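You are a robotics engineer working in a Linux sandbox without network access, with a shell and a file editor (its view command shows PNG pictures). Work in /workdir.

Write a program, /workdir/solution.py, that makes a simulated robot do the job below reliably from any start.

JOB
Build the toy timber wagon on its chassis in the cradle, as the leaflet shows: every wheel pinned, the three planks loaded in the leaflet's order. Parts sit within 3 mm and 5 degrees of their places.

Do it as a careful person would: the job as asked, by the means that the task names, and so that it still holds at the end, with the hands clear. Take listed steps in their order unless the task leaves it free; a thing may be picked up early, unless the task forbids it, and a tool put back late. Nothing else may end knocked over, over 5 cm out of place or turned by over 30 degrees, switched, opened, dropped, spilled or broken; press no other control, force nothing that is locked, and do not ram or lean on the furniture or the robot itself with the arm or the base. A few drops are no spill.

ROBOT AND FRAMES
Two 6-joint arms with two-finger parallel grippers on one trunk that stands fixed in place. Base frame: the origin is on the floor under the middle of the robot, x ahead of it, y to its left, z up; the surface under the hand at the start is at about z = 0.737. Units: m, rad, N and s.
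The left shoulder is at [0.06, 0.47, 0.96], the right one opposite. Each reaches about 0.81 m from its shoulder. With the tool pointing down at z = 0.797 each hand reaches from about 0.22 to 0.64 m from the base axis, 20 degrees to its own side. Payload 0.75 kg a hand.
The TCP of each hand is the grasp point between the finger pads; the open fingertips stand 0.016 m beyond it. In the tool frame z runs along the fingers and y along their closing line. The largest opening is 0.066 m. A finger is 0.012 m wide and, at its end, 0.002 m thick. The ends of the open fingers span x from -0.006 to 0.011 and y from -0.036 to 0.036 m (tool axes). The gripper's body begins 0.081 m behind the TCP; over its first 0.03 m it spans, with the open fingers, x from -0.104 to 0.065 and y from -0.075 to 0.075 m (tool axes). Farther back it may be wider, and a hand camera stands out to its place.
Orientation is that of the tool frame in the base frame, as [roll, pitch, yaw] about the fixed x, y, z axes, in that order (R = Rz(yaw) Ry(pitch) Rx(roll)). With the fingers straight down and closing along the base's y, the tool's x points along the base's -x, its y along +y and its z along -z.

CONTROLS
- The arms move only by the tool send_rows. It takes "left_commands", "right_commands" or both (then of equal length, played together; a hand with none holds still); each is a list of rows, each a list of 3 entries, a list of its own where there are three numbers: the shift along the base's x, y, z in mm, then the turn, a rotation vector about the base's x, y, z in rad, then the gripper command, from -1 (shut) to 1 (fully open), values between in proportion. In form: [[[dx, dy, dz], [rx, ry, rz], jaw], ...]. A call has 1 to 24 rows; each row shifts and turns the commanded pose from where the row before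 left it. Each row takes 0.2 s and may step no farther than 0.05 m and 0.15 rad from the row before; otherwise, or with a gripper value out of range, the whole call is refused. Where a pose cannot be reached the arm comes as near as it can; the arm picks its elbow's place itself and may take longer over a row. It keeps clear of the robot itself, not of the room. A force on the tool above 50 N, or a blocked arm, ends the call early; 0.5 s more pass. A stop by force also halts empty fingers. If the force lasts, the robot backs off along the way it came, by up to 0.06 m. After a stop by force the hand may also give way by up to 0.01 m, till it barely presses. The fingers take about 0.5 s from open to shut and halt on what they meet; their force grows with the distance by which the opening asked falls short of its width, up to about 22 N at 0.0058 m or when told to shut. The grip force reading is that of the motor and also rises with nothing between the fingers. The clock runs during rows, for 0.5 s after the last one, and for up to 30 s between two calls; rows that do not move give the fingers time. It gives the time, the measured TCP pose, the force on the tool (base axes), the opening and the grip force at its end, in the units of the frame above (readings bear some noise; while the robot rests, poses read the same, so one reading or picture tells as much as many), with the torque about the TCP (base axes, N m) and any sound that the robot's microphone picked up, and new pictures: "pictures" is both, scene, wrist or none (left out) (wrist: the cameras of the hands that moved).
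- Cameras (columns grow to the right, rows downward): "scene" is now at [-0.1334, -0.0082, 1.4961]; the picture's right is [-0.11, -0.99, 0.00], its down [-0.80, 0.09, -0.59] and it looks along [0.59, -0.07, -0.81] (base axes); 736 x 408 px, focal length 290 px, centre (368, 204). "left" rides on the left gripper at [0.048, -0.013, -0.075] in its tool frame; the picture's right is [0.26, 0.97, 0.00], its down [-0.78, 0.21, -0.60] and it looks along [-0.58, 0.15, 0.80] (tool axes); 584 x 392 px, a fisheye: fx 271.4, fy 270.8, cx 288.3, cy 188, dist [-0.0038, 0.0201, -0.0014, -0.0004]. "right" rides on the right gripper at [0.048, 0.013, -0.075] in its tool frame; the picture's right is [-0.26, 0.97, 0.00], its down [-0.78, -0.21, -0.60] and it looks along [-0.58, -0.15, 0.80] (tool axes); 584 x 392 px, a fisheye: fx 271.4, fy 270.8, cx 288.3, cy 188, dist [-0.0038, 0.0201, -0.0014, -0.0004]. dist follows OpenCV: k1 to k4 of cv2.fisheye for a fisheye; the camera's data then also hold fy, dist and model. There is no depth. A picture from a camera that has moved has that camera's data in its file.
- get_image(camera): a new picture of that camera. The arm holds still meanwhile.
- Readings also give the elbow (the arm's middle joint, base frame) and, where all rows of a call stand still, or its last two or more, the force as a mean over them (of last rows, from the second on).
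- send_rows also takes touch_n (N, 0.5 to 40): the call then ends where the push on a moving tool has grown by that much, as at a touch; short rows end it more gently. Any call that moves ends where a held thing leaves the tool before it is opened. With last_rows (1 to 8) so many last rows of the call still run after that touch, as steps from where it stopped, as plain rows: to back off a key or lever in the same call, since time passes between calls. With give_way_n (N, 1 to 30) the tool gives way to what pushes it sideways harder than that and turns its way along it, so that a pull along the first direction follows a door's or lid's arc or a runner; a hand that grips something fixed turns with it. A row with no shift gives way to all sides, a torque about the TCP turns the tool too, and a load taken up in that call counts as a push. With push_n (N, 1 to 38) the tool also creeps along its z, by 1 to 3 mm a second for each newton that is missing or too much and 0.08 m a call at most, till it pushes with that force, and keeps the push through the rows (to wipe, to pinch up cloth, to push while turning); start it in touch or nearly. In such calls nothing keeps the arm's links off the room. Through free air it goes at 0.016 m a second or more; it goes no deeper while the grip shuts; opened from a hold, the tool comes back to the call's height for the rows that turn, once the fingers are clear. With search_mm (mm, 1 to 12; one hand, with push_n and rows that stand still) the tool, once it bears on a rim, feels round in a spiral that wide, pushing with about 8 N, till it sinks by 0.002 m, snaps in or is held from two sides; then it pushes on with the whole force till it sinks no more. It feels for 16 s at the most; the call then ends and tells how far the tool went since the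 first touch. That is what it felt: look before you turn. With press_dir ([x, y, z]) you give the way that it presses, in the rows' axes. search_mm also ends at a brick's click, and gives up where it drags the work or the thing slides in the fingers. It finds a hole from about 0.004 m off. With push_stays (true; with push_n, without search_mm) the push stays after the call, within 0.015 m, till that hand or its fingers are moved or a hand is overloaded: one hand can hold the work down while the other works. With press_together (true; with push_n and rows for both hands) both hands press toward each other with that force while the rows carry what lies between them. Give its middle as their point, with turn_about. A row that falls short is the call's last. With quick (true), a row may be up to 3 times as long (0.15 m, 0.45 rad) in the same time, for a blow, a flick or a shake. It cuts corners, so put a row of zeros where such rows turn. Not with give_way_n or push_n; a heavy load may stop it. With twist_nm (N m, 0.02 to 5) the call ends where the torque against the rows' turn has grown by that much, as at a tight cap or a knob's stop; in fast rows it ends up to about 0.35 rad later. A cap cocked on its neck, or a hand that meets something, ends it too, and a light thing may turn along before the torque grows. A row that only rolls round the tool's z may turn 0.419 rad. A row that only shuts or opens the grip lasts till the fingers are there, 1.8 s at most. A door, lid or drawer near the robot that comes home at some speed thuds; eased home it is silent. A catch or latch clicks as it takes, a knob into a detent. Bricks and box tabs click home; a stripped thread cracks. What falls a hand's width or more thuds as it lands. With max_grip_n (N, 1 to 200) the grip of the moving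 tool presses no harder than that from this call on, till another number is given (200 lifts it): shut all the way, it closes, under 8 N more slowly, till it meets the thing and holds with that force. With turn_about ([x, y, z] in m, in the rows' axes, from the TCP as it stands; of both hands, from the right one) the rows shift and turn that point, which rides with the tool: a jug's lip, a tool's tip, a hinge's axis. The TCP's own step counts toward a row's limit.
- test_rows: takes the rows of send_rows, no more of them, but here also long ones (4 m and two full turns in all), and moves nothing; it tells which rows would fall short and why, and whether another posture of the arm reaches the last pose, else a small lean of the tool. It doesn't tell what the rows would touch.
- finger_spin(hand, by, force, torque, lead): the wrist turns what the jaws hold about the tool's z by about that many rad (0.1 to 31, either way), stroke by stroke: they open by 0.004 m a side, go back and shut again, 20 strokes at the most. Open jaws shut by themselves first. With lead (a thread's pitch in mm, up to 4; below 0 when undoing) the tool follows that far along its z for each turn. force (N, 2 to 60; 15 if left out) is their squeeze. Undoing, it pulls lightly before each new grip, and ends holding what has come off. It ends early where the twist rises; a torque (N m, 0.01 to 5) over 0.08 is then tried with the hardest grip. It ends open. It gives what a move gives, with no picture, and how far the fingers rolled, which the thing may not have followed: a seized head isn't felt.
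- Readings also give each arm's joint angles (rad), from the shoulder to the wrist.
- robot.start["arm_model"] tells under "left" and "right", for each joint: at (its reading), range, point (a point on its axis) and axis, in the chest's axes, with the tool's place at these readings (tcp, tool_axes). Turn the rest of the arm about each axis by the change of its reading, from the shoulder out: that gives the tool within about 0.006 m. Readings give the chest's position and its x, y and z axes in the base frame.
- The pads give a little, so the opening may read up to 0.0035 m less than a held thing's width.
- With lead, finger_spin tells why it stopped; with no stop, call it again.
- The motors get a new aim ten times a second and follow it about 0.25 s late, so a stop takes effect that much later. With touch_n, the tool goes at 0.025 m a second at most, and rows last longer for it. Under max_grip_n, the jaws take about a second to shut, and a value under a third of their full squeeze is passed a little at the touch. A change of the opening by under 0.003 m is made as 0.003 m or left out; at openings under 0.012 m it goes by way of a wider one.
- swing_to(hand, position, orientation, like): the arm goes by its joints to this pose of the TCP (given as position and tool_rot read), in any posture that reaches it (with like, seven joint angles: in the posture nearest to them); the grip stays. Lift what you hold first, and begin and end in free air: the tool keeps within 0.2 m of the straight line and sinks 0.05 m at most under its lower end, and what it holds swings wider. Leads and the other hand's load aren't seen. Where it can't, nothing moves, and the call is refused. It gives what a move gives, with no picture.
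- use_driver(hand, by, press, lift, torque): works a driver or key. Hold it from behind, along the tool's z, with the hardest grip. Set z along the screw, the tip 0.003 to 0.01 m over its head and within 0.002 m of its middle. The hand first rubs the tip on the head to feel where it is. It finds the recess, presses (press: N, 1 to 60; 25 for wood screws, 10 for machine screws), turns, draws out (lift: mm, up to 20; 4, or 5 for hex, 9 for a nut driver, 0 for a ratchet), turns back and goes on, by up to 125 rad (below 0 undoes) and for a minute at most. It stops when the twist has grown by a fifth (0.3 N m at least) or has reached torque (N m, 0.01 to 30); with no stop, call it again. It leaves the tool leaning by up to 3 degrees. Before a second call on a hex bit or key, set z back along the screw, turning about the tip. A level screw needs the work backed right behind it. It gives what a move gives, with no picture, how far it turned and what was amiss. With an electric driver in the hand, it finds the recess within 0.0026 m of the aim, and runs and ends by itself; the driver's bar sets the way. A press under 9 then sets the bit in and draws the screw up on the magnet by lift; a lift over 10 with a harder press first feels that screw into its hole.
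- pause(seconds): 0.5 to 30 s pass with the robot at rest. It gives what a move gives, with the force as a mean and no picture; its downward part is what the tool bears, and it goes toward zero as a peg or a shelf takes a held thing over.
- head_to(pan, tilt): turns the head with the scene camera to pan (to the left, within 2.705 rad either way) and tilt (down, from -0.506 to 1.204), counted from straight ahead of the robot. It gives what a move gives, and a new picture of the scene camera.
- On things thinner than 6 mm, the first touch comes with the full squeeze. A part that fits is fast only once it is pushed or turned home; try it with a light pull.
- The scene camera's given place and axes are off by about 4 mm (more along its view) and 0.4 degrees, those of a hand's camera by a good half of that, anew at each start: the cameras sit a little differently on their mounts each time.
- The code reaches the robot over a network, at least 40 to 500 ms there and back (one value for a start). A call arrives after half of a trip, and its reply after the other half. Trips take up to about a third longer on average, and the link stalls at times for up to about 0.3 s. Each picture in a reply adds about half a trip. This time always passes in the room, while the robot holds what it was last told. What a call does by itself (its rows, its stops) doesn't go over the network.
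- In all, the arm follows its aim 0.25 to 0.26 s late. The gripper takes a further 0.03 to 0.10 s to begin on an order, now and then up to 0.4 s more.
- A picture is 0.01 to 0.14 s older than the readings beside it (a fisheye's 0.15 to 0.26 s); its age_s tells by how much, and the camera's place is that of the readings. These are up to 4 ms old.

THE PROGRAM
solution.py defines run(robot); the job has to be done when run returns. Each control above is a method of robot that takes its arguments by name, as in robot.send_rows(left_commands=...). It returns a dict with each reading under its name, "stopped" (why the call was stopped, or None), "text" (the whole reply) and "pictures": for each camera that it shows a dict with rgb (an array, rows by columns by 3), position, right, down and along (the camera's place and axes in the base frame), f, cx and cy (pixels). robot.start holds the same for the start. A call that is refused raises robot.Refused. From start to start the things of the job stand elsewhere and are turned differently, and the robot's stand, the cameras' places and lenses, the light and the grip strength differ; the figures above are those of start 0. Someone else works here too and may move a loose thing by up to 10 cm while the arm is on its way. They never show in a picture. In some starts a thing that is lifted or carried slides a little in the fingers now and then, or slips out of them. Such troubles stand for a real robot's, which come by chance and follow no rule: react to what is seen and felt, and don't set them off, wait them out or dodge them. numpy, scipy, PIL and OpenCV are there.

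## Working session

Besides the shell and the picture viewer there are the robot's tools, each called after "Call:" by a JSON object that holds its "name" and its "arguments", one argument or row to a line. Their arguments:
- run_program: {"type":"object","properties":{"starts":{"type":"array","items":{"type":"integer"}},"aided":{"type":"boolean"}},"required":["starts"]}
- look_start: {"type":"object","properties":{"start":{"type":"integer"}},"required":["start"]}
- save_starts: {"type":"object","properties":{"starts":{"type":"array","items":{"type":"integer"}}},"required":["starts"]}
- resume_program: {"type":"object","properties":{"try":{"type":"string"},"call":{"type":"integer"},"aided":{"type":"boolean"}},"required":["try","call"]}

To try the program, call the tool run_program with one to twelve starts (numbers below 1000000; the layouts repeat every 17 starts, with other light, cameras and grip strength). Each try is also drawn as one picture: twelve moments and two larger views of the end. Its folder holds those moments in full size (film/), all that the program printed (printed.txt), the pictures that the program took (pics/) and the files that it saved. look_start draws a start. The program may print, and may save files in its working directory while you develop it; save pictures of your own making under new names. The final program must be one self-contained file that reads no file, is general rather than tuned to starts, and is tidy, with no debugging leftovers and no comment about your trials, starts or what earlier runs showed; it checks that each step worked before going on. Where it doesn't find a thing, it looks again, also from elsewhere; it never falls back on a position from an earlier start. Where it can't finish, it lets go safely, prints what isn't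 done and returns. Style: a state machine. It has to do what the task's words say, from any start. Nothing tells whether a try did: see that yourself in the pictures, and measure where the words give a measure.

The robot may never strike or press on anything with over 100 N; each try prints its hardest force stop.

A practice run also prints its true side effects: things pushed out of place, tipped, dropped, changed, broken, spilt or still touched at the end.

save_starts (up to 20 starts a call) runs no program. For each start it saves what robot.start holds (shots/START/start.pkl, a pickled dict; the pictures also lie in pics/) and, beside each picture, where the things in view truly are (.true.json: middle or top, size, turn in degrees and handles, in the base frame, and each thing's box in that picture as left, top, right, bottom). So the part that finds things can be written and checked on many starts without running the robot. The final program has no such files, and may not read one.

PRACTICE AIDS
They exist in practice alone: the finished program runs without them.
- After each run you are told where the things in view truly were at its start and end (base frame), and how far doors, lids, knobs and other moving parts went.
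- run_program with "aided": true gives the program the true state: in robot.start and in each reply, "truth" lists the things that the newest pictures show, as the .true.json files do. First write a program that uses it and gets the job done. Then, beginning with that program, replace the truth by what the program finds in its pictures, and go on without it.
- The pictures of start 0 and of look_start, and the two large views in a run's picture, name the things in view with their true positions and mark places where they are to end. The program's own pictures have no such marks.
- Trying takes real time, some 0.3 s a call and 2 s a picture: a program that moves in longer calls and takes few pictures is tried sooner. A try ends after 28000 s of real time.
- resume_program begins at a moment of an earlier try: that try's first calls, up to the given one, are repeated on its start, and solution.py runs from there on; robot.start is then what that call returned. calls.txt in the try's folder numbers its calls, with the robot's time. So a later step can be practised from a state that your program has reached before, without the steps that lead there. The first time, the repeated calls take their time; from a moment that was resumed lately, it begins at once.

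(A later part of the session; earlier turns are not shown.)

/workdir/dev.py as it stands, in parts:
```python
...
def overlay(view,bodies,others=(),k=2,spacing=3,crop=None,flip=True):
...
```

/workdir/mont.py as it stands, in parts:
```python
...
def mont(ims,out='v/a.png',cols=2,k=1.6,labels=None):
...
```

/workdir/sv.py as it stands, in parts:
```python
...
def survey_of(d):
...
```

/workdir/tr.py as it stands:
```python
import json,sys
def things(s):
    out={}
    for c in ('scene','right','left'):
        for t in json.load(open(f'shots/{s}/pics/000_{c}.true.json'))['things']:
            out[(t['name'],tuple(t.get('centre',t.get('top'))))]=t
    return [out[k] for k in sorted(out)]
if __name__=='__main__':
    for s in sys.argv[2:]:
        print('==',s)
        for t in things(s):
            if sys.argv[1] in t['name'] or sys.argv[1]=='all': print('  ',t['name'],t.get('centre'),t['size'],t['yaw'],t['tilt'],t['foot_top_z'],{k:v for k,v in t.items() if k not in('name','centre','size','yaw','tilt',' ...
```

```bash
cd /workdir && cat src/50_arm.py src/60_survey.py src/65_find.py
```

```text
# ---------------------------------------------------------------- moving an arm

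class Arm:
    """One arm: where its hand is in the work frame, what it holds, and how it is moved.

    The joints are soft. To move, each has to be led by its sag and by its friction; both are learnt on the way.
    """
    GIVE = 1e-3 / np.array([55, 240, 220, 50, 90, 25])

    def __init__(self, robot, side, site):
        self.robot, self.side, self.site, self.sign = robot, side, site, 1 if side == "left" else -1
        self.chain = Chain(robot.start["arm_model"][side], robot.start["chest position"])
        self.offsets, self.fix, self.way = np.zeros((3, 6))
        self.sag, self.friction = np.array([0, -20, -9, 0, 0, 0]) * 1e-3, np.array([4, 12, 4, 2, 3, 3]) * 1e-3
        self.jaw, self.held, self.in_hand = WIDEST, None, None
        self.note(robot.start)
        self.command = self.q
        self.mount = inv(self.chain.forward(self.q)) @ View(robot.start["pictures"][side]).told

    def note(self, reply):
        self.reply, self.q = reply, self.chain.read(reply, self.side)
        self.gap = reply[self.side + "_finger_gap"] * 1000
        force = reply.get(self.side + "_mean force") or reply[self.side + "_ft_force"]
        self.force = np.array(force) @ self.site.frame[:3, :3]

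    @property
    def tool(self):
        return self.tool_at(self.q)

    def tool_at(self, q):
        T = inv(self.site.frame) @ self.chain.forward(q + self.offsets)
        T[..., :3, 3], T[..., :3, :3] = T[..., :3, 3] + self.fix[:3], rot(self.fix[3:]) @ T[..., :3, :3]
        return T

    def seen_at(self, tool):
        """Takes note of where the tool was seen to be."""
        self.fix = np.zeros(6)
        told = self.tool
        self.fix = np.r_[tool[:3, 3] - told[:3, 3], rotvec(tool[:3, :3] @ told[:3, :3].T)]

    def joints_for(self, tool):
        """The joint readings at which the tool has these poses, and the reach left to spare."""
        T = tool.copy()
        T[..., :3, 3], T[..., :3, :3] = T[..., :3, 3] - self.fix[:3], rot(-self.fix[3:]) @ T[..., :3, :3]
        q, spare = self.chain.inverse(self.site.frame @ T)
        q = q - self.offsets
        return q, np.minimum(spare, self.chain.spare(q))

    def strain(self, tool):
        """How awkward these tool poses are for the arm; endless where it cannot work in them."""
        q, spare = self.joints_for(tool)
        wrist = self.chain.links(q)[2] - self.chain.shoulder
        room = np.minimum(q - self.chain.low, self.chain.high - q)
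        return (ramp(spare, 40, 5) + ramp(q[..., 4], 0.65, 0.28) + ramp(q[..., 4], 1.5, 1.95)
                + ramp(room[..., [3, 5]].min(-1), 0.7, 0.25) + ramp(room[..., 1], 0.15, 0.03)
                + ramp(norm(wrist[..., :2]), 230, 150) + 0.02 * (q[..., 3] ** 2 + q[..., 5] ** 2))

    def skin(self, gap):
        """Points all over the hand, in the tool frame."""
        return np.vstack([solid.skin((15, 25, 4)) for solid in finger_solids(gap)]
                         + [solid.skin((15, 15, 15)) for solid in palm_solids(gap) + housing_solids(-self.sign)])

    def rows(self, path, push=ORIGIN):
        """Rows that lead the joints along a path, in the end pressing with a force (N, in the work frame)."""
        lead, last, commands = self.command - self.q, self.q, [self.command]
        for q in path:
            lead = np.clip(lead + (q - last) * self.friction / 0.0015, self.sag - self.friction, self.sag + self.friction)
            commands.append(q + lead)
            last = q
        strain = self.GIVE * (self.chain.jacobian(last)[:3].T @ self.site.frame[:3, :3] @ push)
        commands += [commands[-1] + strain * share for share in np.linspace(0, 1, int(norm(push) / 3 + 1.9))[1:]]
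        self.way = np.where(abs(lead - self.sag) > 0.9 * self.friction, np.sign(lead - self.sag), 0)
        self.command, poses = commands[-1], self.chain.forward(np.array(commands))
        rows = []
        for a, b in zip(poses, poses[1:]):
            shift, twist = b[:3, 3] - a[:3, 3], rotvec(b[:3, :3] @ a[:3, :3].T)
            n = int(max(norm(shift) / 49, norm(twist) / 0.147)) + 1
            rows += [[(shift / n).tolist(), (twist / n).tolist(), self.jaw / WIDEST * 2 - 1]] * n
        return rows

    def still(self, count):
        return [[[0, 0, 0], [0, 0, 0], self.jaw / WIDEST * 2 - 1]] * count

    def learn(self, before):
        """Updates the sag and the friction from how far the joints trail after a free move."""
        moved = (abs(self.q - before) > 0.012) * abs(self.way)
        miss = (self.command - self.q - self.sag - self.way * self.friction) * moved
        self.sag = self.sag + 0.5 * np.clip(miss, -0.012, 0.012)
        self.friction = np.clip(self.friction + 0.15 * miss * self.way, 0.002, 0.025)

    def follow(self, path, free=True, push=ORIGIN):
        before = self.q
        play({self: self.rows(path, push) + self.still(2)})
        if free:
            self.learn(before)

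    def straight(self, goals, pace):
        """A joint path that takes the tool straight from goal to goal, by some mm a row."""
        poses, here = [], self.tool
        for goal in goals:
            n = int(max(norm(goal[:3, 3] - here[:3, 3]), 150 * norm(rotvec(inv(here) @ goal))) / pace) + 1
            poses += [blend(here, goal, (i + 1) / n) for i in range(n)]
            here = goal
        path, spare = self.joints_for(np.array(poses))
        if spare.min() < 1 or abs(np.diff(np.vstack([self.q, path]), axis=0)).max() > 0.6:
            raise Setback(f"the {self.side} arm cannot go straight there")
        return path

    def move(self, *goals, pace=8, free=True, push=ORIGIN):
        self.follow(self.straight(goals, pace), free, push)

    def raised(self, q, lift):
        """Joints that put the TCP higher by the arm alone, so that it never runs out of reach."""
        for _ in range(int(lift / 10) + 1):
            J = self.chain.jacobian(q)[:3, :3]
            q = q + np.r_[np.linalg.solve(J.T @ J + 100 * np.eye(3), J[2] * lift / (int(lift / 10) + 1)), ORIGIN]
        return q

    def travel(self, goal):
        """Goes to a tool pose by the joints, over everything that is in the way."""
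        self.fix = np.zeros(6)
        target, points = self.joints_for(goal)[0], self.skin(max(self.gap, self.jaw))
        if self.held:
            hull = box("robot", *np.outer(self.held.kind.half, (-1, 1)))[0].skin((15, 15, 15))
            points = np.vstack([points, apply(self.in_hand, hull)])
        relief = Relief(self.site.scene(), ORIGIN, 800, 4, (16,))
        steps = abs(target - self.q) @ (14, 14, 10, 5, 7, 5) * (1.4 if self.held else 1)
        way = self.q + np.outer(ease(int(steps) + 3), target - self.q)
        for lift in range(0, 240, 15):
            path = np.array([self.raised(q, lift) for q in way])
            if relief.above(apply(self.tool_at(path), points)).min() > 10:
                break
        heights = np.linspace(0, lift, lift // 25 + 2)[:-1] if lift else []
        self.follow([self.raised(self.q, h) for h in heights[1:]] + list(path)
                    + [self.raised(target, h) for h in heights[::-1]])

    def grip(self, opening):
        self.jaw = float(np.clip(opening, 0, WIDEST))
        play({self: self.still(4)})

    def rest_pose(self):
        return inv(self.site.frame) @ self.chain.forward(np.array([0.15 * self.sign, -0.25, 1.85, 0, 1.45, 0]))

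    def rest(self):
        """Takes the arm out of the way."""
        if norm(self.tool[:3, 3] - self.rest_pose()[:3, 3]) > 40:
            self.travel(self.rest_pose())

    def swing_aside(self):
        """The first move, which also makes the commanded pose known."""
        goal = self.site.frame @ self.rest_pose()
        q = self.chain.inverse(goal)[0]
        try:
            self.note(self.robot.swing_to(hand=self.side, position=(goal[:3, 3] / 1000).tolist(),
                                          orientation=Rotation.from_matrix(goal[:3, :3]).as_euler("xyz").tolist(),
                                          like=np.insert(q * self.chain.signs, 2, 0).tolist()))
            self.command = q
        except self.robot.Refused:
            self.rest()

    def picture(self):
        view = View(self.robot.get_image(camera=self.side)["pictures"][self.side])
        view.pose = self.tool @ self.mount
        view.riders = [Body("hand", finger_solids(self.gap, grow=0.3) + palm_solids(self.gap), inv(self.mount))]
        return view


def ease(count):
    return (1 - np.cos(np.linspace(0, np.pi, count))) / 2


def play(rows, **options):
    """Sends rows to one arm or to both."""
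    count = max(map(len, rows.values()))
    rows = {arm: own + arm.still(count - len(own)) for arm, own in rows.items()}
    for part in np.array_split(np.arange(count), -(-count // 24)):
        commands = {arm.side + "_commands": [own[i] for i in part] for arm, own in rows.items()}
        reply = next(iter(rows)).robot.send_rows(**commands, **options)
        for arm in rows:
            arm.note(reply)
            if reply["stopped"]:
                arm.command = arm.q
        if reply["stopped"]:
            raise Setback(reply["stopped"])


# ---------------------------------------------------------------- finding the jig and calibrating the arms

BOARD_LEVEL, USUAL_SCALE = 749, 0.965


def rough_site(view):
    """The jig as the scene camera shows it, or None. The blue chassis gives the first guess."""
    base_pose, tint = view.told, view.soft(1.5)
    view.pose = base_pose
    ground = view.on_level(np.moveaxis(np.indices(tint.shape[:2])[::-1], 0, -1), BOARD_LEVEL + 55)
    near = (abs(ground[..., 0] - 520) < 330) & (abs(ground[..., 1]) < 450)
    blue = tint[..., 2] - tint[..., 1]
    count, _, stats, centres = cv2.connectedComponentsWithStats(np.uint8(near & (blue > 0.5 * (blue * near).max())))
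    best = None
    for blob in 1 + np.argsort(-stats[1:, cv2.CC_STAT_AREA])[:2]:
        view.pose = base_pose
        middle = view.on_level(centres[blob], BOARD_LEVEL + 55)
        for yaw in range(-24, 25, 8):
            site = Site(pose(middle) @ turn(Z, yaw) @ pose((-18, 0, -55)), USUAL_SCALE)
            view.pose = inv(site.frame) @ base_pose
            for spread in ((12, 8, 15, 0.2, 0.2, 5), (6, 3, 10, 0.2, 0.2, 1)):
                fit = Fit([view], site.known(), site.room(), pose(), spread, 3).search().refine((3, 2))
                view.pose = inv(fit.motion) @ view.pose
            if fit.found > 0.45 and (best is None or fit.score > best[0]):
                best = fit.score, base_pose @ inv(view.pose)
        if best:
            eye, frame = base_pose[:3, 3], best[1]
            stretch = (BOARD_LEVEL - eye[2]) / (frame[2, 3] - eye[2])
            return Site(level(eye + (frame[:3, 3] - eye) * stretch, heading(frame)), USUAL_SCALE * stretch)
    return None


def heading(T):
    return np.arctan2(T[1, 0], T[0, 0])


def level(point, yaw):
    return pose(point, rot(yaw * Z))


def locate(site, view, pivot, spreads, *but):
    """Corrects the pose of a view by the known things in it."""
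    for shift, tilt in spreads:
        fit = Fit([view], site.known(*but), site.room() + [b for b in but if b.pose is not None], pivot,
                  [shift] * 3 + [tilt] * 3).search().refine()
        view.pose = inv(fit.motion) @ view.pose
    return fit


def viewpoint(arm, target, distance, tilt=0, lean=0, roll=0):
    """A pose in reach from which the hand camera has the target between the open fingertips, or None."""
    way = target - apply(inv(arm.site.frame), arm.chain.shoulder)
    sight = arm.mount[:3, 3] + unit(FINGERTIP - arm.mount[:3, 3]) * distance
    changes = np.array(list(itertools.product(range(-40, 80, 4), (1, 0.5, 0))))
    poses = np.array([level(target, np.arctan2(way[1], way[0])) @ turn(Y, 180 - tilt - more) @ turn(X, lean * share)
                      @ turn(Z, roll * share) @ pose(-sight) for more, share in changes])
    cost = arm.strain(poses) + (changes[:, 0] / 40) ** 2 + 1 - changes[:, 1] + ramp(poses[:, 2, 3], 110, 40)
    return poses[cost.argmin()] if cost.min() < np.inf else None


def measure_mount(arm, views):
    """Where the camera sits on the hand, from the outline of the fingers."""
    backdrop = box("board", (-3000, 3000), (-3000, 3000), (200, 210)) + box("board", (-300, -290), (-3000, 3000), (-2000, 210))
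    fingers, others = Body("fingers", finger_solids(arm.gap, "finger"), pose()), Body("rest", palm_solids(arm.gap) + backdrop, pose())
    copies = [copy.copy(view) for view in views]
    for view in copies:
        view.pose, view.riders = arm.mount, []
    fit = Fit(copies, [fingers], [others], arm.mount, (2, 2, 2, 0.25, 0.25, 0.25), 2).search().refine((4, 2, 2))
    return inv(fit.motion) @ arm.mount if fit.found > 0.3 else arm.mount


def calibrate(site, arms, sightings):
    """The jig's pose and scale and the joints' offsets that best explain where the hand cameras were seen."""
    def misses(x):
        out = [(x - guess) / spread]
        for arm, q, camera, weight in sightings:
            seen = level(x[:3], x[3]) @ pose(camera[:3, 3] * x[4], camera[:3, :3]) @ inv(arm.mount)
            told = arm.chain.forward(q + x[5:].reshape(2, 6)[arms.index(arm)])
            out.append(to_twist(inv(told) @ seen) * weight / np.repeat([1.3, 0.3 * DEG], 3))
        return np.concatenate(out)

    guess = np.r_[site.first_frame[:3, 3], heading(site.first_frame), USUAL_SCALE, np.zeros(12)]
    spread = np.r_[20, 20, 20, 2 * DEG, 0.04, np.tile((0.7, 1, 1.5, 2.5, 2.5, 2.5), 2) * DEG]
    result = least_squares(misses, guess, x_scale=spread, loss="soft_l1", f_scale=2)
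    site.frame = level(result.x[:3], result.x[3])
    site.resize(result.x[4])
    for arm, offsets in zip(arms, result.x[5:].reshape(2, 6)):
        arm.offsets = offsets
    return result


def survey(site, arms):
    """Tours the jig with both hand cameras, calibrates on the way, and gives the views."""
    stops = (((-20, 130), 380, -10, 0, 0), ((-120, 50), 290, 5, 20, 30), ((70, 170), 290, 0, -20, -35),
             ((50, 360), 300, -20, 10, 20), ((-110, 330), 300, -25, -15, -25), ((-60, 220), 240, 15, 25, -10))
    sightings, views = [], []
    for arm in arms:
        for number, ((x, y), distance, tilt, lean, roll) in enumerate(stops):
            goal = viewpoint(arm, np.array([x, y * arm.sign, 0]), distance, tilt, lean * arm.sign, roll * arm.sign)
            if goal is None:
                continue
            arm.travel(goal)
            view = arm.picture()
            guess = view.pose
            for first in ((7, 3), (12, 5), (20, 7)):
                view.pose = guess
                fit = locate(site, view, arm.tool, (first, (4, 1.5)))
                if fit.found > 0.5 and fit.count > 60:
                    sightings.append((arm, arm.q, pose(view.pose[:3, 3] / site.scale, view.pose[:3, :3]), 1))
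                    views.append(view)
                    calibrate(site, arms, sightings)
                    break
        own = [view for view, sighting in zip(views, sightings) if sighting[0] is arm]
        if len(own) < 3:
            raise Setback(f"the {arm.side} hand's camera did not find the jig")
        arm.mount = measure_mount(arm, own)
        arm.rest()
    calibrate(site, arms, sightings)
    site.first_frame = site.frame
    for view, (_, _, camera, _) in zip(views, sightings):
        view.pose = pose(camera[:3, 3] * site.scale, camera[:3, :3])
    return views


# ---------------------------------------------------------------- finding loose parts

class Backdrop:
    """What a view should show of the known things, so that a loose part stands out against it."""

    def __init__(self, view, bodies):
        rows, columns = view.tint.shape[:2]
        pixels = np.moveaxis(np.mgrid[0:rows:2, 0:columns:2][::-1], 0, -1) + 0.5
        found = cast(view.pose[:3, 3], view.rays(pixels.reshape(-1, 2)), bodies + view.hand)
        self.depth, paint = (a.reshape(pixels.shape[:2]).repeat(2, 0).repeat(2, 1) for a in found[:2])
        paint[~view.shows(pixels).repeat(2, 0).repeat(2, 1)] = PAINT["robot"]
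        self.hidden = cv2.dilate(np.uint8(paint <= PAINT["robot"]), np.ones((7, 7))) > 0
        self.view, self.paint, tint = view, paint, view.soft(0.7)
        seen = {p: np.median(tint[(paint == p) & ~self.hidden], 0)
                for p in np.flatnonzero(np.bincount(paint[~self.hidden]) > 150)}
        self.light = seen.get(PAINT["board"], TINTS[PAINT["board"]]) - TINTS[PAINT["board"]]
        self.tints = np.array([seen.get(p, own + self.light) for p, own in enumerate(TINTS)])

    def likeness(self, paint):
        """For each pixel, how much it looks like that paint and not like the backdrop, and if one can tell."""
        contrast = (TINTS[PAINT[paint]] + self.light - self.tints) * TINT_WEIGHT
        size, way = norm(contrast)[self.paint] + 1e-6, unit(contrast)[self.paint]
        change = (self.view.soft(0.7) - self.tints[self.paint]) * TINT_WEIGHT
        toward = (change * way).sum(-1)
        aside = norm(change - toward[..., None] * way) / (0.05 + 0.5 * np.maximum(toward, 0))
        telling = cv2.erode(np.uint8((size > 0.2) & ~self.hidden), np.ones((3, 3))) > 0
        return np.float32(np.clip(2 * toward / size - 0.4, 0, 1) * np.exp(-0.5 * aside ** 4) * telling), telling


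class Patch:
    """The pixels around a point, for telling how well a body there would match what stands out."""

    def __init__(self, backdrop, likeness, point, radius):
        view = backdrop.view
        self.eye, size = view.pose[:3, 3], radius * view.focal[0] / norm(point - view.pose[:3, 3])
        grid = np.moveaxis(np.mgrid[-size:size:max(size / 22, 1), -size:size:max(size / 22, 1)], 0, -1)
        pixels = np.rint(view.pixels(point) + grid)
        self.shape, self.used = grid.shape[:2], view.shows(pixels)
        column, row = pixels[self.used].astype(int).T
        self.rays, self.depth = view.rays(pixels[self.used]), backdrop.depth[row, column]
        self.like, self.telling = likeness[0][row, column], likeness[1][row, column]

    def match(self, body):
        """The contrast between the body's picture and the rim around it, and the share of it that shows."""
        depth, paint, _, _ = cast(self.eye, self.rays, [body])
        cover = np.zeros(self.shape, np.uint8)
        cover[self.used] = np.isfinite(depth)
        rim = (cv2.dilate(cover, np.ones((7, 7))) > cover)[self.used] & self.telling
        inside = (depth < self.depth + 2) & self.telling & (paint != PAINT["hole"])
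        if inside.sum() < 12:
            return 0.0, 0.0
        whole = not (cv2.dilate(cover, np.ones((3, 3))) > self.used).any()
        return (self.like[inside].sum() / (inside.sum() + self.like[rim].sum()),
                inside.sum() / cover.sum() * (1 if whole else 0.5))


def peaks(backdrop, likeness, kind):
    """Points over the bench where something of the kind's size and colour stands out."""
    view, cell = backdrop.view, 2
    grid = np.moveaxis(np.mgrid[-240:330:cell, -620:620:cell, 0:1], 0, -1)[:, :, 0] + kind.rests[0][:3, 3]
    pixels = view.pixels(grid)
    top = sample(likeness, pixels) * view.shows(pixels) * (norm(grid - view.pose[:3, 3]) < 450)
    size = np.prod(np.sort(kind.half)[1:]) ** 0.5 / 3 / cell
    top = cv2.GaussianBlur(top, (0, 0), size) - cv2.GaussianBlur(top, (0, 0), 3 * size)
    peak = (top == cv2.dilate(top, np.ones((int(4 * size),) * 2))) & (top > 0.22)
    return grid[peak][np.argsort(-top[peak])[:8]]


def settle(site, views, kind, place, spread, *but):
    """Fits a part to the views, starting from a pose, with a spread in the work frame's axes."""
    fit = Fit(views, [Part(kind, place)], site.scene(*but), pose(place[:3, 3]), spread, 2.5).search(250).refine((3, 2))
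    return fit.motion @ place, fit


def sightings_of(site, kind, backdrops):
    """Poses at which unaccounted parts of a kind seem to lie, the most convincing first."""
    likenesses, found = [backdrop.likeness(kind.paint) for backdrop in backdrops], []
    turns = [turn(Z, yaw) for yaw in range(0, 360, 15)]
    for backdrop, likeness in zip(backdrops, likenesses):
        view = backdrop.view
        for point in peaks(backdrop, likeness[0], kind):
            patch, guesses = Patch(backdrop, likeness, point, 1.25 * norm(kind.half)), []
            for rest in kind.rests:
                spots = [view.on_level(view.pixels(point), z + rest[2, 3]) for z in (0, BENCH, RACK_TOP)]
                spots = [p for p in spots if abs(site.floor(p) + rest[2, 3] - p[2]) < 3] or spots[:1]
                poses = [pose(p, (T @ rest)[:3, :3]) for p in spots
                         for T in (turns[:1] if kind.round and abs(rest[2, 2]) > 0.99 else turns)]
                guesses.append(max(((patch.match(Part(kind, T))[0], T) for T in poses), key=first))
            for quality, place in guesses:
                if quality > max(0.3, 0.8 * max(map(first, guesses))):
                    place, fit = settle(site, [view], kind, place, (3, 3, 0.5, 1, 1, 10))
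                    if fit.found > 0.45:
                        found.append(place)
    rated = []
    for place in found:
        quality, shown = np.array([Patch(b, like, place[:3, 3], 1.25 * norm(kind.half)).match(Part(kind, place))
                                   for b, like in zip(backdrops, likenesses)]).T
        weight = shown ** 2 * [(250 / norm(place[:3, 3] - b.view.pose[:3, 3])) ** 2 for b in backdrops]
        rated.append((quality @ weight / (weight.sum() + 0.15), place))
    chosen = []
    for quality, place in sorted(rated, key=first, reverse=True):
        if all(norm(place[:3, 3] - other[:3, 3]) > 2 * np.median(kind.half) for _, other in chosen):
            chosen.append((quality, place))
    return chosen


def first(pair):
    return pair[0]
```

```bash
cd /workdir && cat dev.py mont.py sv.py t11.py t12.py exp/hooks.py exp/e5.py; ls exp old data data/sv data/sv/start0 runs; cat lay.py
```

```text
import glob, pickle, json, time, sys
def load(g,upto='99'):
    for f in sorted(glob.glob('/workdir/src/*.py')):
        if f.split('/')[-1][:2]<=upto: exec(compile(open(f).read(),f,'exec'),g)
load(globals())
from mont import mont
np.set_printoptions(precision=2,suppress=True,linewidth=200)
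def overlay(view,bodies,others=(),k=2,spacing=3,crop=None,flip=True):
    im=cv2.resize(view.rgb[...,::-1].astype(np.uint8),None,fx=k,fy=k,interpolation=cv2.INTER_CUBIC)
    if bodies:
      e=Edges(view,bodies,others,spacing)
      if len(e.points):
        uv=view.pixels(e.points); off,w=e.match(uv,2.5)
        for p,o,ww in zip(uv,off,w):
            c=(0,255,0) if ww>0.1 and abs(o)<1.2 else (255,0,255)
            cv2.circle(im,tuple(int(round(x*16)) for x in (p+0.5)*k-0.5),14,c,-1,cv2.LINE_AA,4)
    if crop is not None:
        (u,v),r=crop; u=int(np.clip(u,r,view.rgb.shape[1]-r)); v=int(np.clip(v,r,view.rgb.shape[0]-r))
        im=im[int((v-r)*k):int((v+r)*k),int((u-r)*k):int((u+r)*k)]
    return im[::-1,::-1] if view.dist is not None and flip else im
import cv2,sys,numpy as np
def mont(ims,out='v/a.png',cols=2,k=1.6,labels=None):
    o=[]
    for i,a in enumerate(ims):
        a=cv2.resize(np.ascontiguousarray(a),None,fx=k,fy=k,interpolation=cv2.INTER_CUBIC if k>=1 else cv2.INTER_AREA)
        if labels: cv2.putText(a,str(labels[i]),(5,18),0,0.55,(0,255,255),2)
        o.append(a)
    h=max(a.shape[0] for a in o); w=max(a.shape[1] for a in o)
    o=[np.pad(a,((0,h-a.shape[0]),(0,w-a.shape[1]),(0,0))) for a in o]
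    while len(o)%cols: o.append(o[0]*0)
    cv2.imwrite(out,np.vstack([np.hstack(o[i:i+cols]) for i in range(0,len(o),cols)]))
if __name__=='__main__':
    cols=int(sys.argv[1]);k=float(sys.argv[2]);fs=sys.argv[3:]
    mont([cv2.imread(f) if 'scene' in f or 'film' in f else cv2.imread(f)[::-1,::-1] for f in fs],cols=cols,k=k,labels=[f.split('/')[-1] for f in fs])
from dev import *
import lay
from tr import things
def world(n):
    T,o,R,w=lay.frame(n); return pose(o*1000,Rotation.from_matrix(R).as_matrix()),w/0.41,None
def pic(d,n,h):
    f=sorted(glob.glob(f'{d}/pics/*_{h}.png'),key=lambda f:int(f.split('/')[-1].split('_')[0]))[n]
    p=json.load(open(f[:-3]+'json')); p['rgb']=cv2.imread(f)[...,::-1]; return p
def survey_of(d):
    D=pickle.load(open(d+'/log.pkl','rb')); site=Site(D['frame'],D['scale']); V=[]
    for s in D['S']:
        v=View(pic(d,1+sum(v.side==s['side'] for v in V),s['side'])); v.pose=s['pose']; v.side=s['side']
        v.riders=[Body("hand", finger_solids(s['gap'], grow=0.3) + palm_solids(s['gap']), inv(D['arms'][s['side']]['mount']))]; V.append(v)
    T=[]
    for t in D['LOG'][0][2]['truth']+[t for s in D['S'] for t in s['truth']]:
        t['p']=apply(inv(site.frame),np.array(t['centre'])*1000)
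        if not any(u['name']==t['name'] and norm(u['p']-t['p'])<5 for u in T): T.append(t)
    return D,site,V,T
if __name__=='__main__':
  for d in sys.argv[1:]:
    D,site,V,T=survey_of(d); B,s,_=world(int(d.split('start')[1])%17); t=time.time()
    print(d,(site.frame-B)[:3,3],'%.3f'%(site.scale-s))
    bs=[Backdrop(v,site.scene()) for v in V]
    for kind in (site.parts[-1].kind,site.parts[-3].kind):
        F=sightings_of(site,kind,bs); tr=[t for t in T if kind.name in t['name']]
        for i,(q,P) in enumerate(F[:len(tr)+2]):
            c=apply(P,(0,0,-10*s*(kind.name=='linchpin'))); u=min(tr,key=lambda t:norm(t['p']-c))
            print('   ',kind.name[:3],'%.2f'%q,c.round(0),'tilt %d'%angle(P[:3,2],Z),'err',(c-u['p']).round(0) if norm(c-u['p'])<20 else 'FALSE')
        for p,(q,P) in zip([p for p in site.parts if p.kind is kind],F): p.pose=P
    print('   %.1fs'%(time.time()-t))
from sv import *
ims=[]
for n,i in ((9,2),(5,1),(0,2),(13,1)):
    D,site,V,T=survey_of(f'data/sv/start{n}'); b=Backdrop(V[i],site.scene()); print(n,b.light,b.tints[PAINT['bench']]-b.light,TINTS[PAINT['bench']])
    ims.append(overlay(V[i],[],k=1))
    for p in ('pin','wood'):
        l,t=b.likeness(p); ims.append(np.dstack([l*255+60*~t,l*255,l*255]).astype(np.uint8)[::-1,::-1])
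mont(ims,cols=3,k=0.9)
from sv import *
S={}
for n in range(17):
    B,s,_=world(n); rep=pickle.load(open(f'shots/{n}/start.pkl','rb')); site=Site(B,s)
    for h in ('right','left'):
        class R: start=rep; get_image=staticmethod(lambda camera:rep)
        a=Arm(R,h,site); v=a.picture(); locate(site,v,a.tool,((6,4),(4,1.5))); extra=[]
        for t in things(n):
            p=apply(inv(B),np.array(t['centre'])*1000); yaw=t['yaw']-heading(B)/DEG
            if 'bols' in t['name']: k=site.parts[-1].kind; C=[pose((*p[:2],10*s))@turn(Z,yaw)]
            elif 'linch' in t['name'] and t['tilt']==90: k=site.parts[-3].kind; C=[pose((*p[:2],5.45*s))@turn(Z,yaw+d)@turn(Y,90)@pose((0,0,10*s)) for d in (90,-90)]
            else: continue
            if v.shows(v.pixels(p),30):
                P,f=max((settle(site,[v],k,P,(1.5,1.5,.3,1,1,3)) for P in C),key=lambda x:x[1].found)
                if f.found>0.5: extra.append(Part(k,P))
        b=Backdrop(v,site.scene()+extra)
        for name,p in PAINT.items():
            m=(cv2.erode(np.uint8(b.paint==p),np.ones((3,3)))>0)&~b.hidden
            if m.sum()>20: S.setdefault(name,[]).append(np.r_[np.median(v.tint[m],0),b.light])
for k,a in S.items():
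    a=np.array(a); t=a[:,:3]; l=a[:,3:]-np.array(S['board'])[:,3:].mean(0)
    rgb=np.exp(np.linalg.solve(np.array([(0.3, 1, 0), (0.5, -1, -1), (0.2, 0, 1)]).T,t.mean(0)))-14
    print('%-8s'%k,len(a),rgb.round(0),t.mean(0).round(2),t.std(0).round(2),(t-l/2).std(0).round(2),(t-l).std(0).round(2))


# ======== dev hooks
import pickle, os, time, traceback
np.set_printoptions(precision=1,suppress=True,linewidth=200)
LOG=[]
class Rec:
    def __init__(s,r): s.r=r; s.start=r.start; s.Refused=r.Refused; s.n=0; s.clock=0; s.truth=r.start.get('truth'); LOG.append(('start',{},{k:v for k,v in r.start.items() if k!='pictures'}))
    def __getattr__(s,name):
        def f(**kw):
            rep=getattr(s.r,name)(**kw); s.n+=1; s.clock=rep.get('clock',s.clock)
            if rep.get('pictures'): s.truth=rep.get('truth')
            extra=[l for l in rep.get('text','').split('\n') if not l.startswith(('left','right','chest','head','clock','stops so far')) and l.strip()]
            if extra and name!='get_image': print('   !!',s.n,extra)
            LOG.append((name,kw,{k:v for k,v in rep.items() if k not in('pictures','text')})); return rep
        return f
def run(robot):
    robot=Rec(robot); site=Site(pose((500,0,BOARD_LEVEL)),USUAL_SCALE); arms=[Arm(robot,h,site) for h in ('right','left')]
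    for a in arms: a.swing_aside()
    site=rough_site(View(robot.get_image(camera='scene')['pictures']['scene']))
    for a in arms: a.site=site
    S=[]; pic=Arm.picture
    def picture(a):
        v=pic(a); S.append(dict(side=a.side,q=a.q,gap=a.gap,n=robot.n,view=v,truth=robot.truth)); return v
    Arm.picture=picture
    f0=site.frame; s0=site.scale
    try:
        views=survey(site,arms)
        print('rough',(f0-site.frame)[:3,3],round(s0-site.scale,3),'views',len(views),'cpu',round(time.process_time()))
    finally:
        for s in S: v=s.pop('view'); s['pose']=v.pose
        pickle.dump(dict(S=S,LOG=LOG,frame=site.frame,scale=site.scale,arms={a.side:dict(offsets=a.offsets,mount=a.mount,sag=a.sag,friction=a.friction) for a in arms}),open('log.pkl','wb'))
data:
dims.pkl
fit14.pkl
mounts.pkl
sv
tour14.pkl
wave11.pkl
wave12.pkl
wave14.pkl
wave9.pkl

data/sv:
start0
start13
start5
start9

data/sv/start0:
log.pkl
pics

exp:
base.py
e2.py
e3.py
e4.py
e5.py
hooks.py

old:
ba0.py
ba1.py
dims.py
t1.py
t10.py
t2.py
t3.py
t4.py
t5.py
t6.py
t7.py
t8.py
t9.py

runs:
004_start14
005_start11
005_start12
005_start14
005_start9
006_start12
006_start14
007_start12
008_start12
009_start0
009_start13
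009_start5
009_start9
from tr import things
import numpy as np
np.set_printoptions(precision=3,suppress=True,linewidth=200)
def frame(s):
    T=things(s)
    st=np.array([t['centre'] for t in T if 'stake' in t['name']])
    lw=np.array(sorted([t['centre'] for t in T if 'large' in t['name']],key=lambda p:p[1]))
    sw=np.array(sorted([t['centre'] for t in T if 'small' in t['name']],key=lambda p:p[1]))
    y=(lw[1]-lw[0]+sw[1]-sw[0])/2; w=np.linalg.norm(y); y/=w
    x=np.array([y[1],-y[0],0]); o=lw.mean(0)
    o[2]=[t['foot_top_z'][0] for t in T if 'large' in t['name']][0]
    return T,o,np.array([x,y,[0,0,1]]).T,w
if __name__=='__main__':
  for s in list(range(20))+[34,35]:
    try: T,o,R,w=frame(s)
    except Exception as e: print(s,e); continue
    yaw=np.degrees(np.arctan2(R[1,0],R[0,0])); k=w/0.39
    f=lambda n:' '.join('(%d,%d|%d%s)'%(*((np.array(t['centre'])-o)@R*1000/k)[:2],(t['yaw']-yaw+180)%360-180,'' if t['tilt']==(90 if n=='linch' else 0) else ' T%d'%t['tilt']) for t in T if n in t['name'])
    print(s,o,'yaw %.1f k %.3f'%(yaw,k),'P',f('linch'),'B',f('bolster'))
  for s in (0,3,8):
    T,o,R,w=frame(s);k=w/0.39
    for t in T:
        if 'linch' not in t['name'] and 'bol' not in t['name']: print(t['name'],(np.array(t['centre'])-o)@R*1000/k,np.array(t['size'])*1000/k)
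```

View /workdir/start0/pics/000_scene.png

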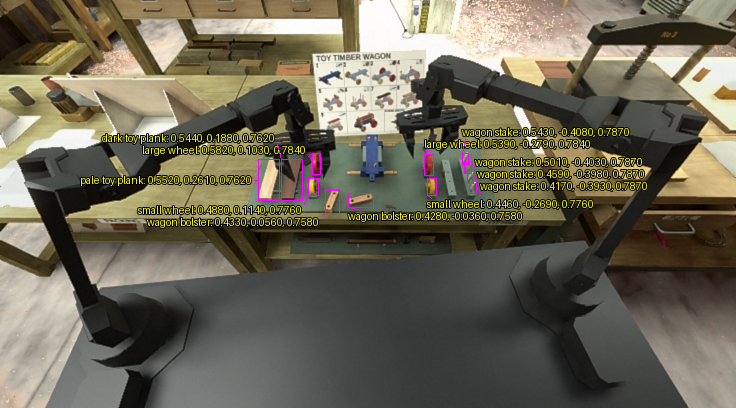

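```bash
cd /workdir && python3 lay.py | head -22 && python3 - <<'E'
from sv import *
D,site,V,T=survey_of('data/sv/start0')
mont([overlay(v,[],k=1) for v in V[:6]],cols=3,k=1.05)
E
```

```text
0 [ 0.56  -0.088  0.748] yaw -6.3 k 0.987 P (-162,-61|167) (-32,-245|86 T7) (104,-198|102) (149,-142|82 T121) B (-139,37|108) (-144,130|-14)
1 [ 0.542 -0.001  0.761] yaw -10.9 k 1.013 P (-125,-343|37) (-69,-355|84) (-8,-443|63) (-32,-225|77) B (-135,38|-109) (78,-143|73)
2 [0.437 0.164 0.747] yaw 14.8 k 1.003 P (-166,6|-141) (-137,-337|159) (16,-112|-32) (-48,-371|12) B (-129,127|-163) (-4,123|-3)
3 [ 0.555 -0.015  0.758] yaw 1.1 k 1.048 P (-54,-153|35) (33,-218|102) (51,-361|-90) (91,-291|-107) B (-172,189|91) (-167,-223|97)
4 [ 0.454 -0.093  0.743] yaw -13.7 k 1.039 P (-98,-385|-157) (-104,-353|-116) (43,-255|163) (62,-159|-156) B (-164,19|97) (-133,57|-90)
5 [0.526 0.064 0.758] yaw -0.1 k 1.015 P (-186,-50|-131 T0) (-150,-375|124) (-99,-366|-47) (67,-174|-159) B (-160,-295|56) (-25,139|161)
6 [0.489 0.043 0.753] yaw 5.8 k 1.014 P (-173,-71|44) (-113,-351|-67) (-57,-125|-64) (113,-143|144) B (-115,-106|0) (-63,130|30)
7 [0.534 0.093 0.759] yaw 5.0 k 1.023 P (-154,-393|-60) (-136,-339|-97) (133,-213|-39) B (-135,126|-104) (-153,-191|-95)
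8 [ 0.552 -0.059  0.753] yaw -10.1 k 0.977 P (-163,-311|95) (-182,-33|160 T0) (-129,-287|-80) (-64,-160|108) B (-158,-221|86) (-38,-119|12)
9 [0.507 0.071 0.75 ] yaw 14.7 k 1.015 P (-175,-133|-2) (-128,-67|177) (115,-171|30) (99,-239|167) B (-143,120|119) (-72,-132|154)
10 [ 0.542 -0.066  0.744] yaw 3.0 k 1.017 P (-161,-283|-102) (67,-202|2) (84,-387|61) (116,-133|-139) B (-158,-150|-83) (-113,121|-10)
11 [ 0.52  -0.037  0.752] yaw 5.9 k 1.018 P (-95,-394|72) (-55,-373|-74) (44,-298|179) (92,-237|-140) B (-171,-197|-98) (137,-191|106)
12 [0.504 0.049 0.75 ] yaw -2.4 k 0.993 P (-165,-250|97) (-133,-155|-2) (-6,-393|58) (89,-365|-42) B (-152,83|-53) (-65,143|-171)
13 [0.516 0.096 0.758] yaw 5.2 k 1.043 P (-163,3|110) (-135,-363|-124) (9,-284|-83) (36,-107|75) B (-169,82|105) (-150,-93|152)
14 [ 0.48  -0.044  0.745] yaw -3.3 k 1.026 P (4,-231|-15) (19,-358|-6) (69,-131|9) B (-154,-8|-146) (-37,-122|-7)
15 [ 0.614 -0.05   0.753] yaw -1.2 k 1.037 P (-150,-202|-40) (-145,-166|-74) (-128,-3|128) (120,-232|125) B (-146,87|112) (-137,-132|-171)
16 [0.441 0.112 0.747] yaw 13.9 k 1.009 P (-51,-225|71) (100,-151|155) (90,-299|-136) B (-133,120|-90) (119,-216|-126)
17 [ 0.56  -0.088  0.748] yaw -6.3 k 0.988 P (-162,-62|167) (-33,-245|87 T7) (104,-198|102) B (-139,37|108) (-144,130|-14)
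18 [ 0.542 -0.001  0.761] yaw -10.9 k 1.013 P (-125,-343|37) (-69,-355|84) (-6,-498|109) (-32,-227|77) B (-135,38|-109) (78,-143|73)
19 [0.437 0.164 0.747] yaw 14.8 k 1.003 P (-166,6|-141) (-137,-337|159) (16,-112|-32) (-48,-371|12) B (-129,127|-163) (-4,123|-3)
34 [ 0.56  -0.088  0.748] yaw -6.3 k 0.987 P (-164,-61|167) (-33,-245|87 T7) (104,-197|102) B (-139,37|108) (-144,130|-14)
35 [ 0.542 -0.001  0.761] yaw -10.9 k 1.013 P (-125,-343|37) (-69,-355|84) (-10,-448|-88) (-32,-227|77) B (-135,38|-109) (78,-143|73)
```

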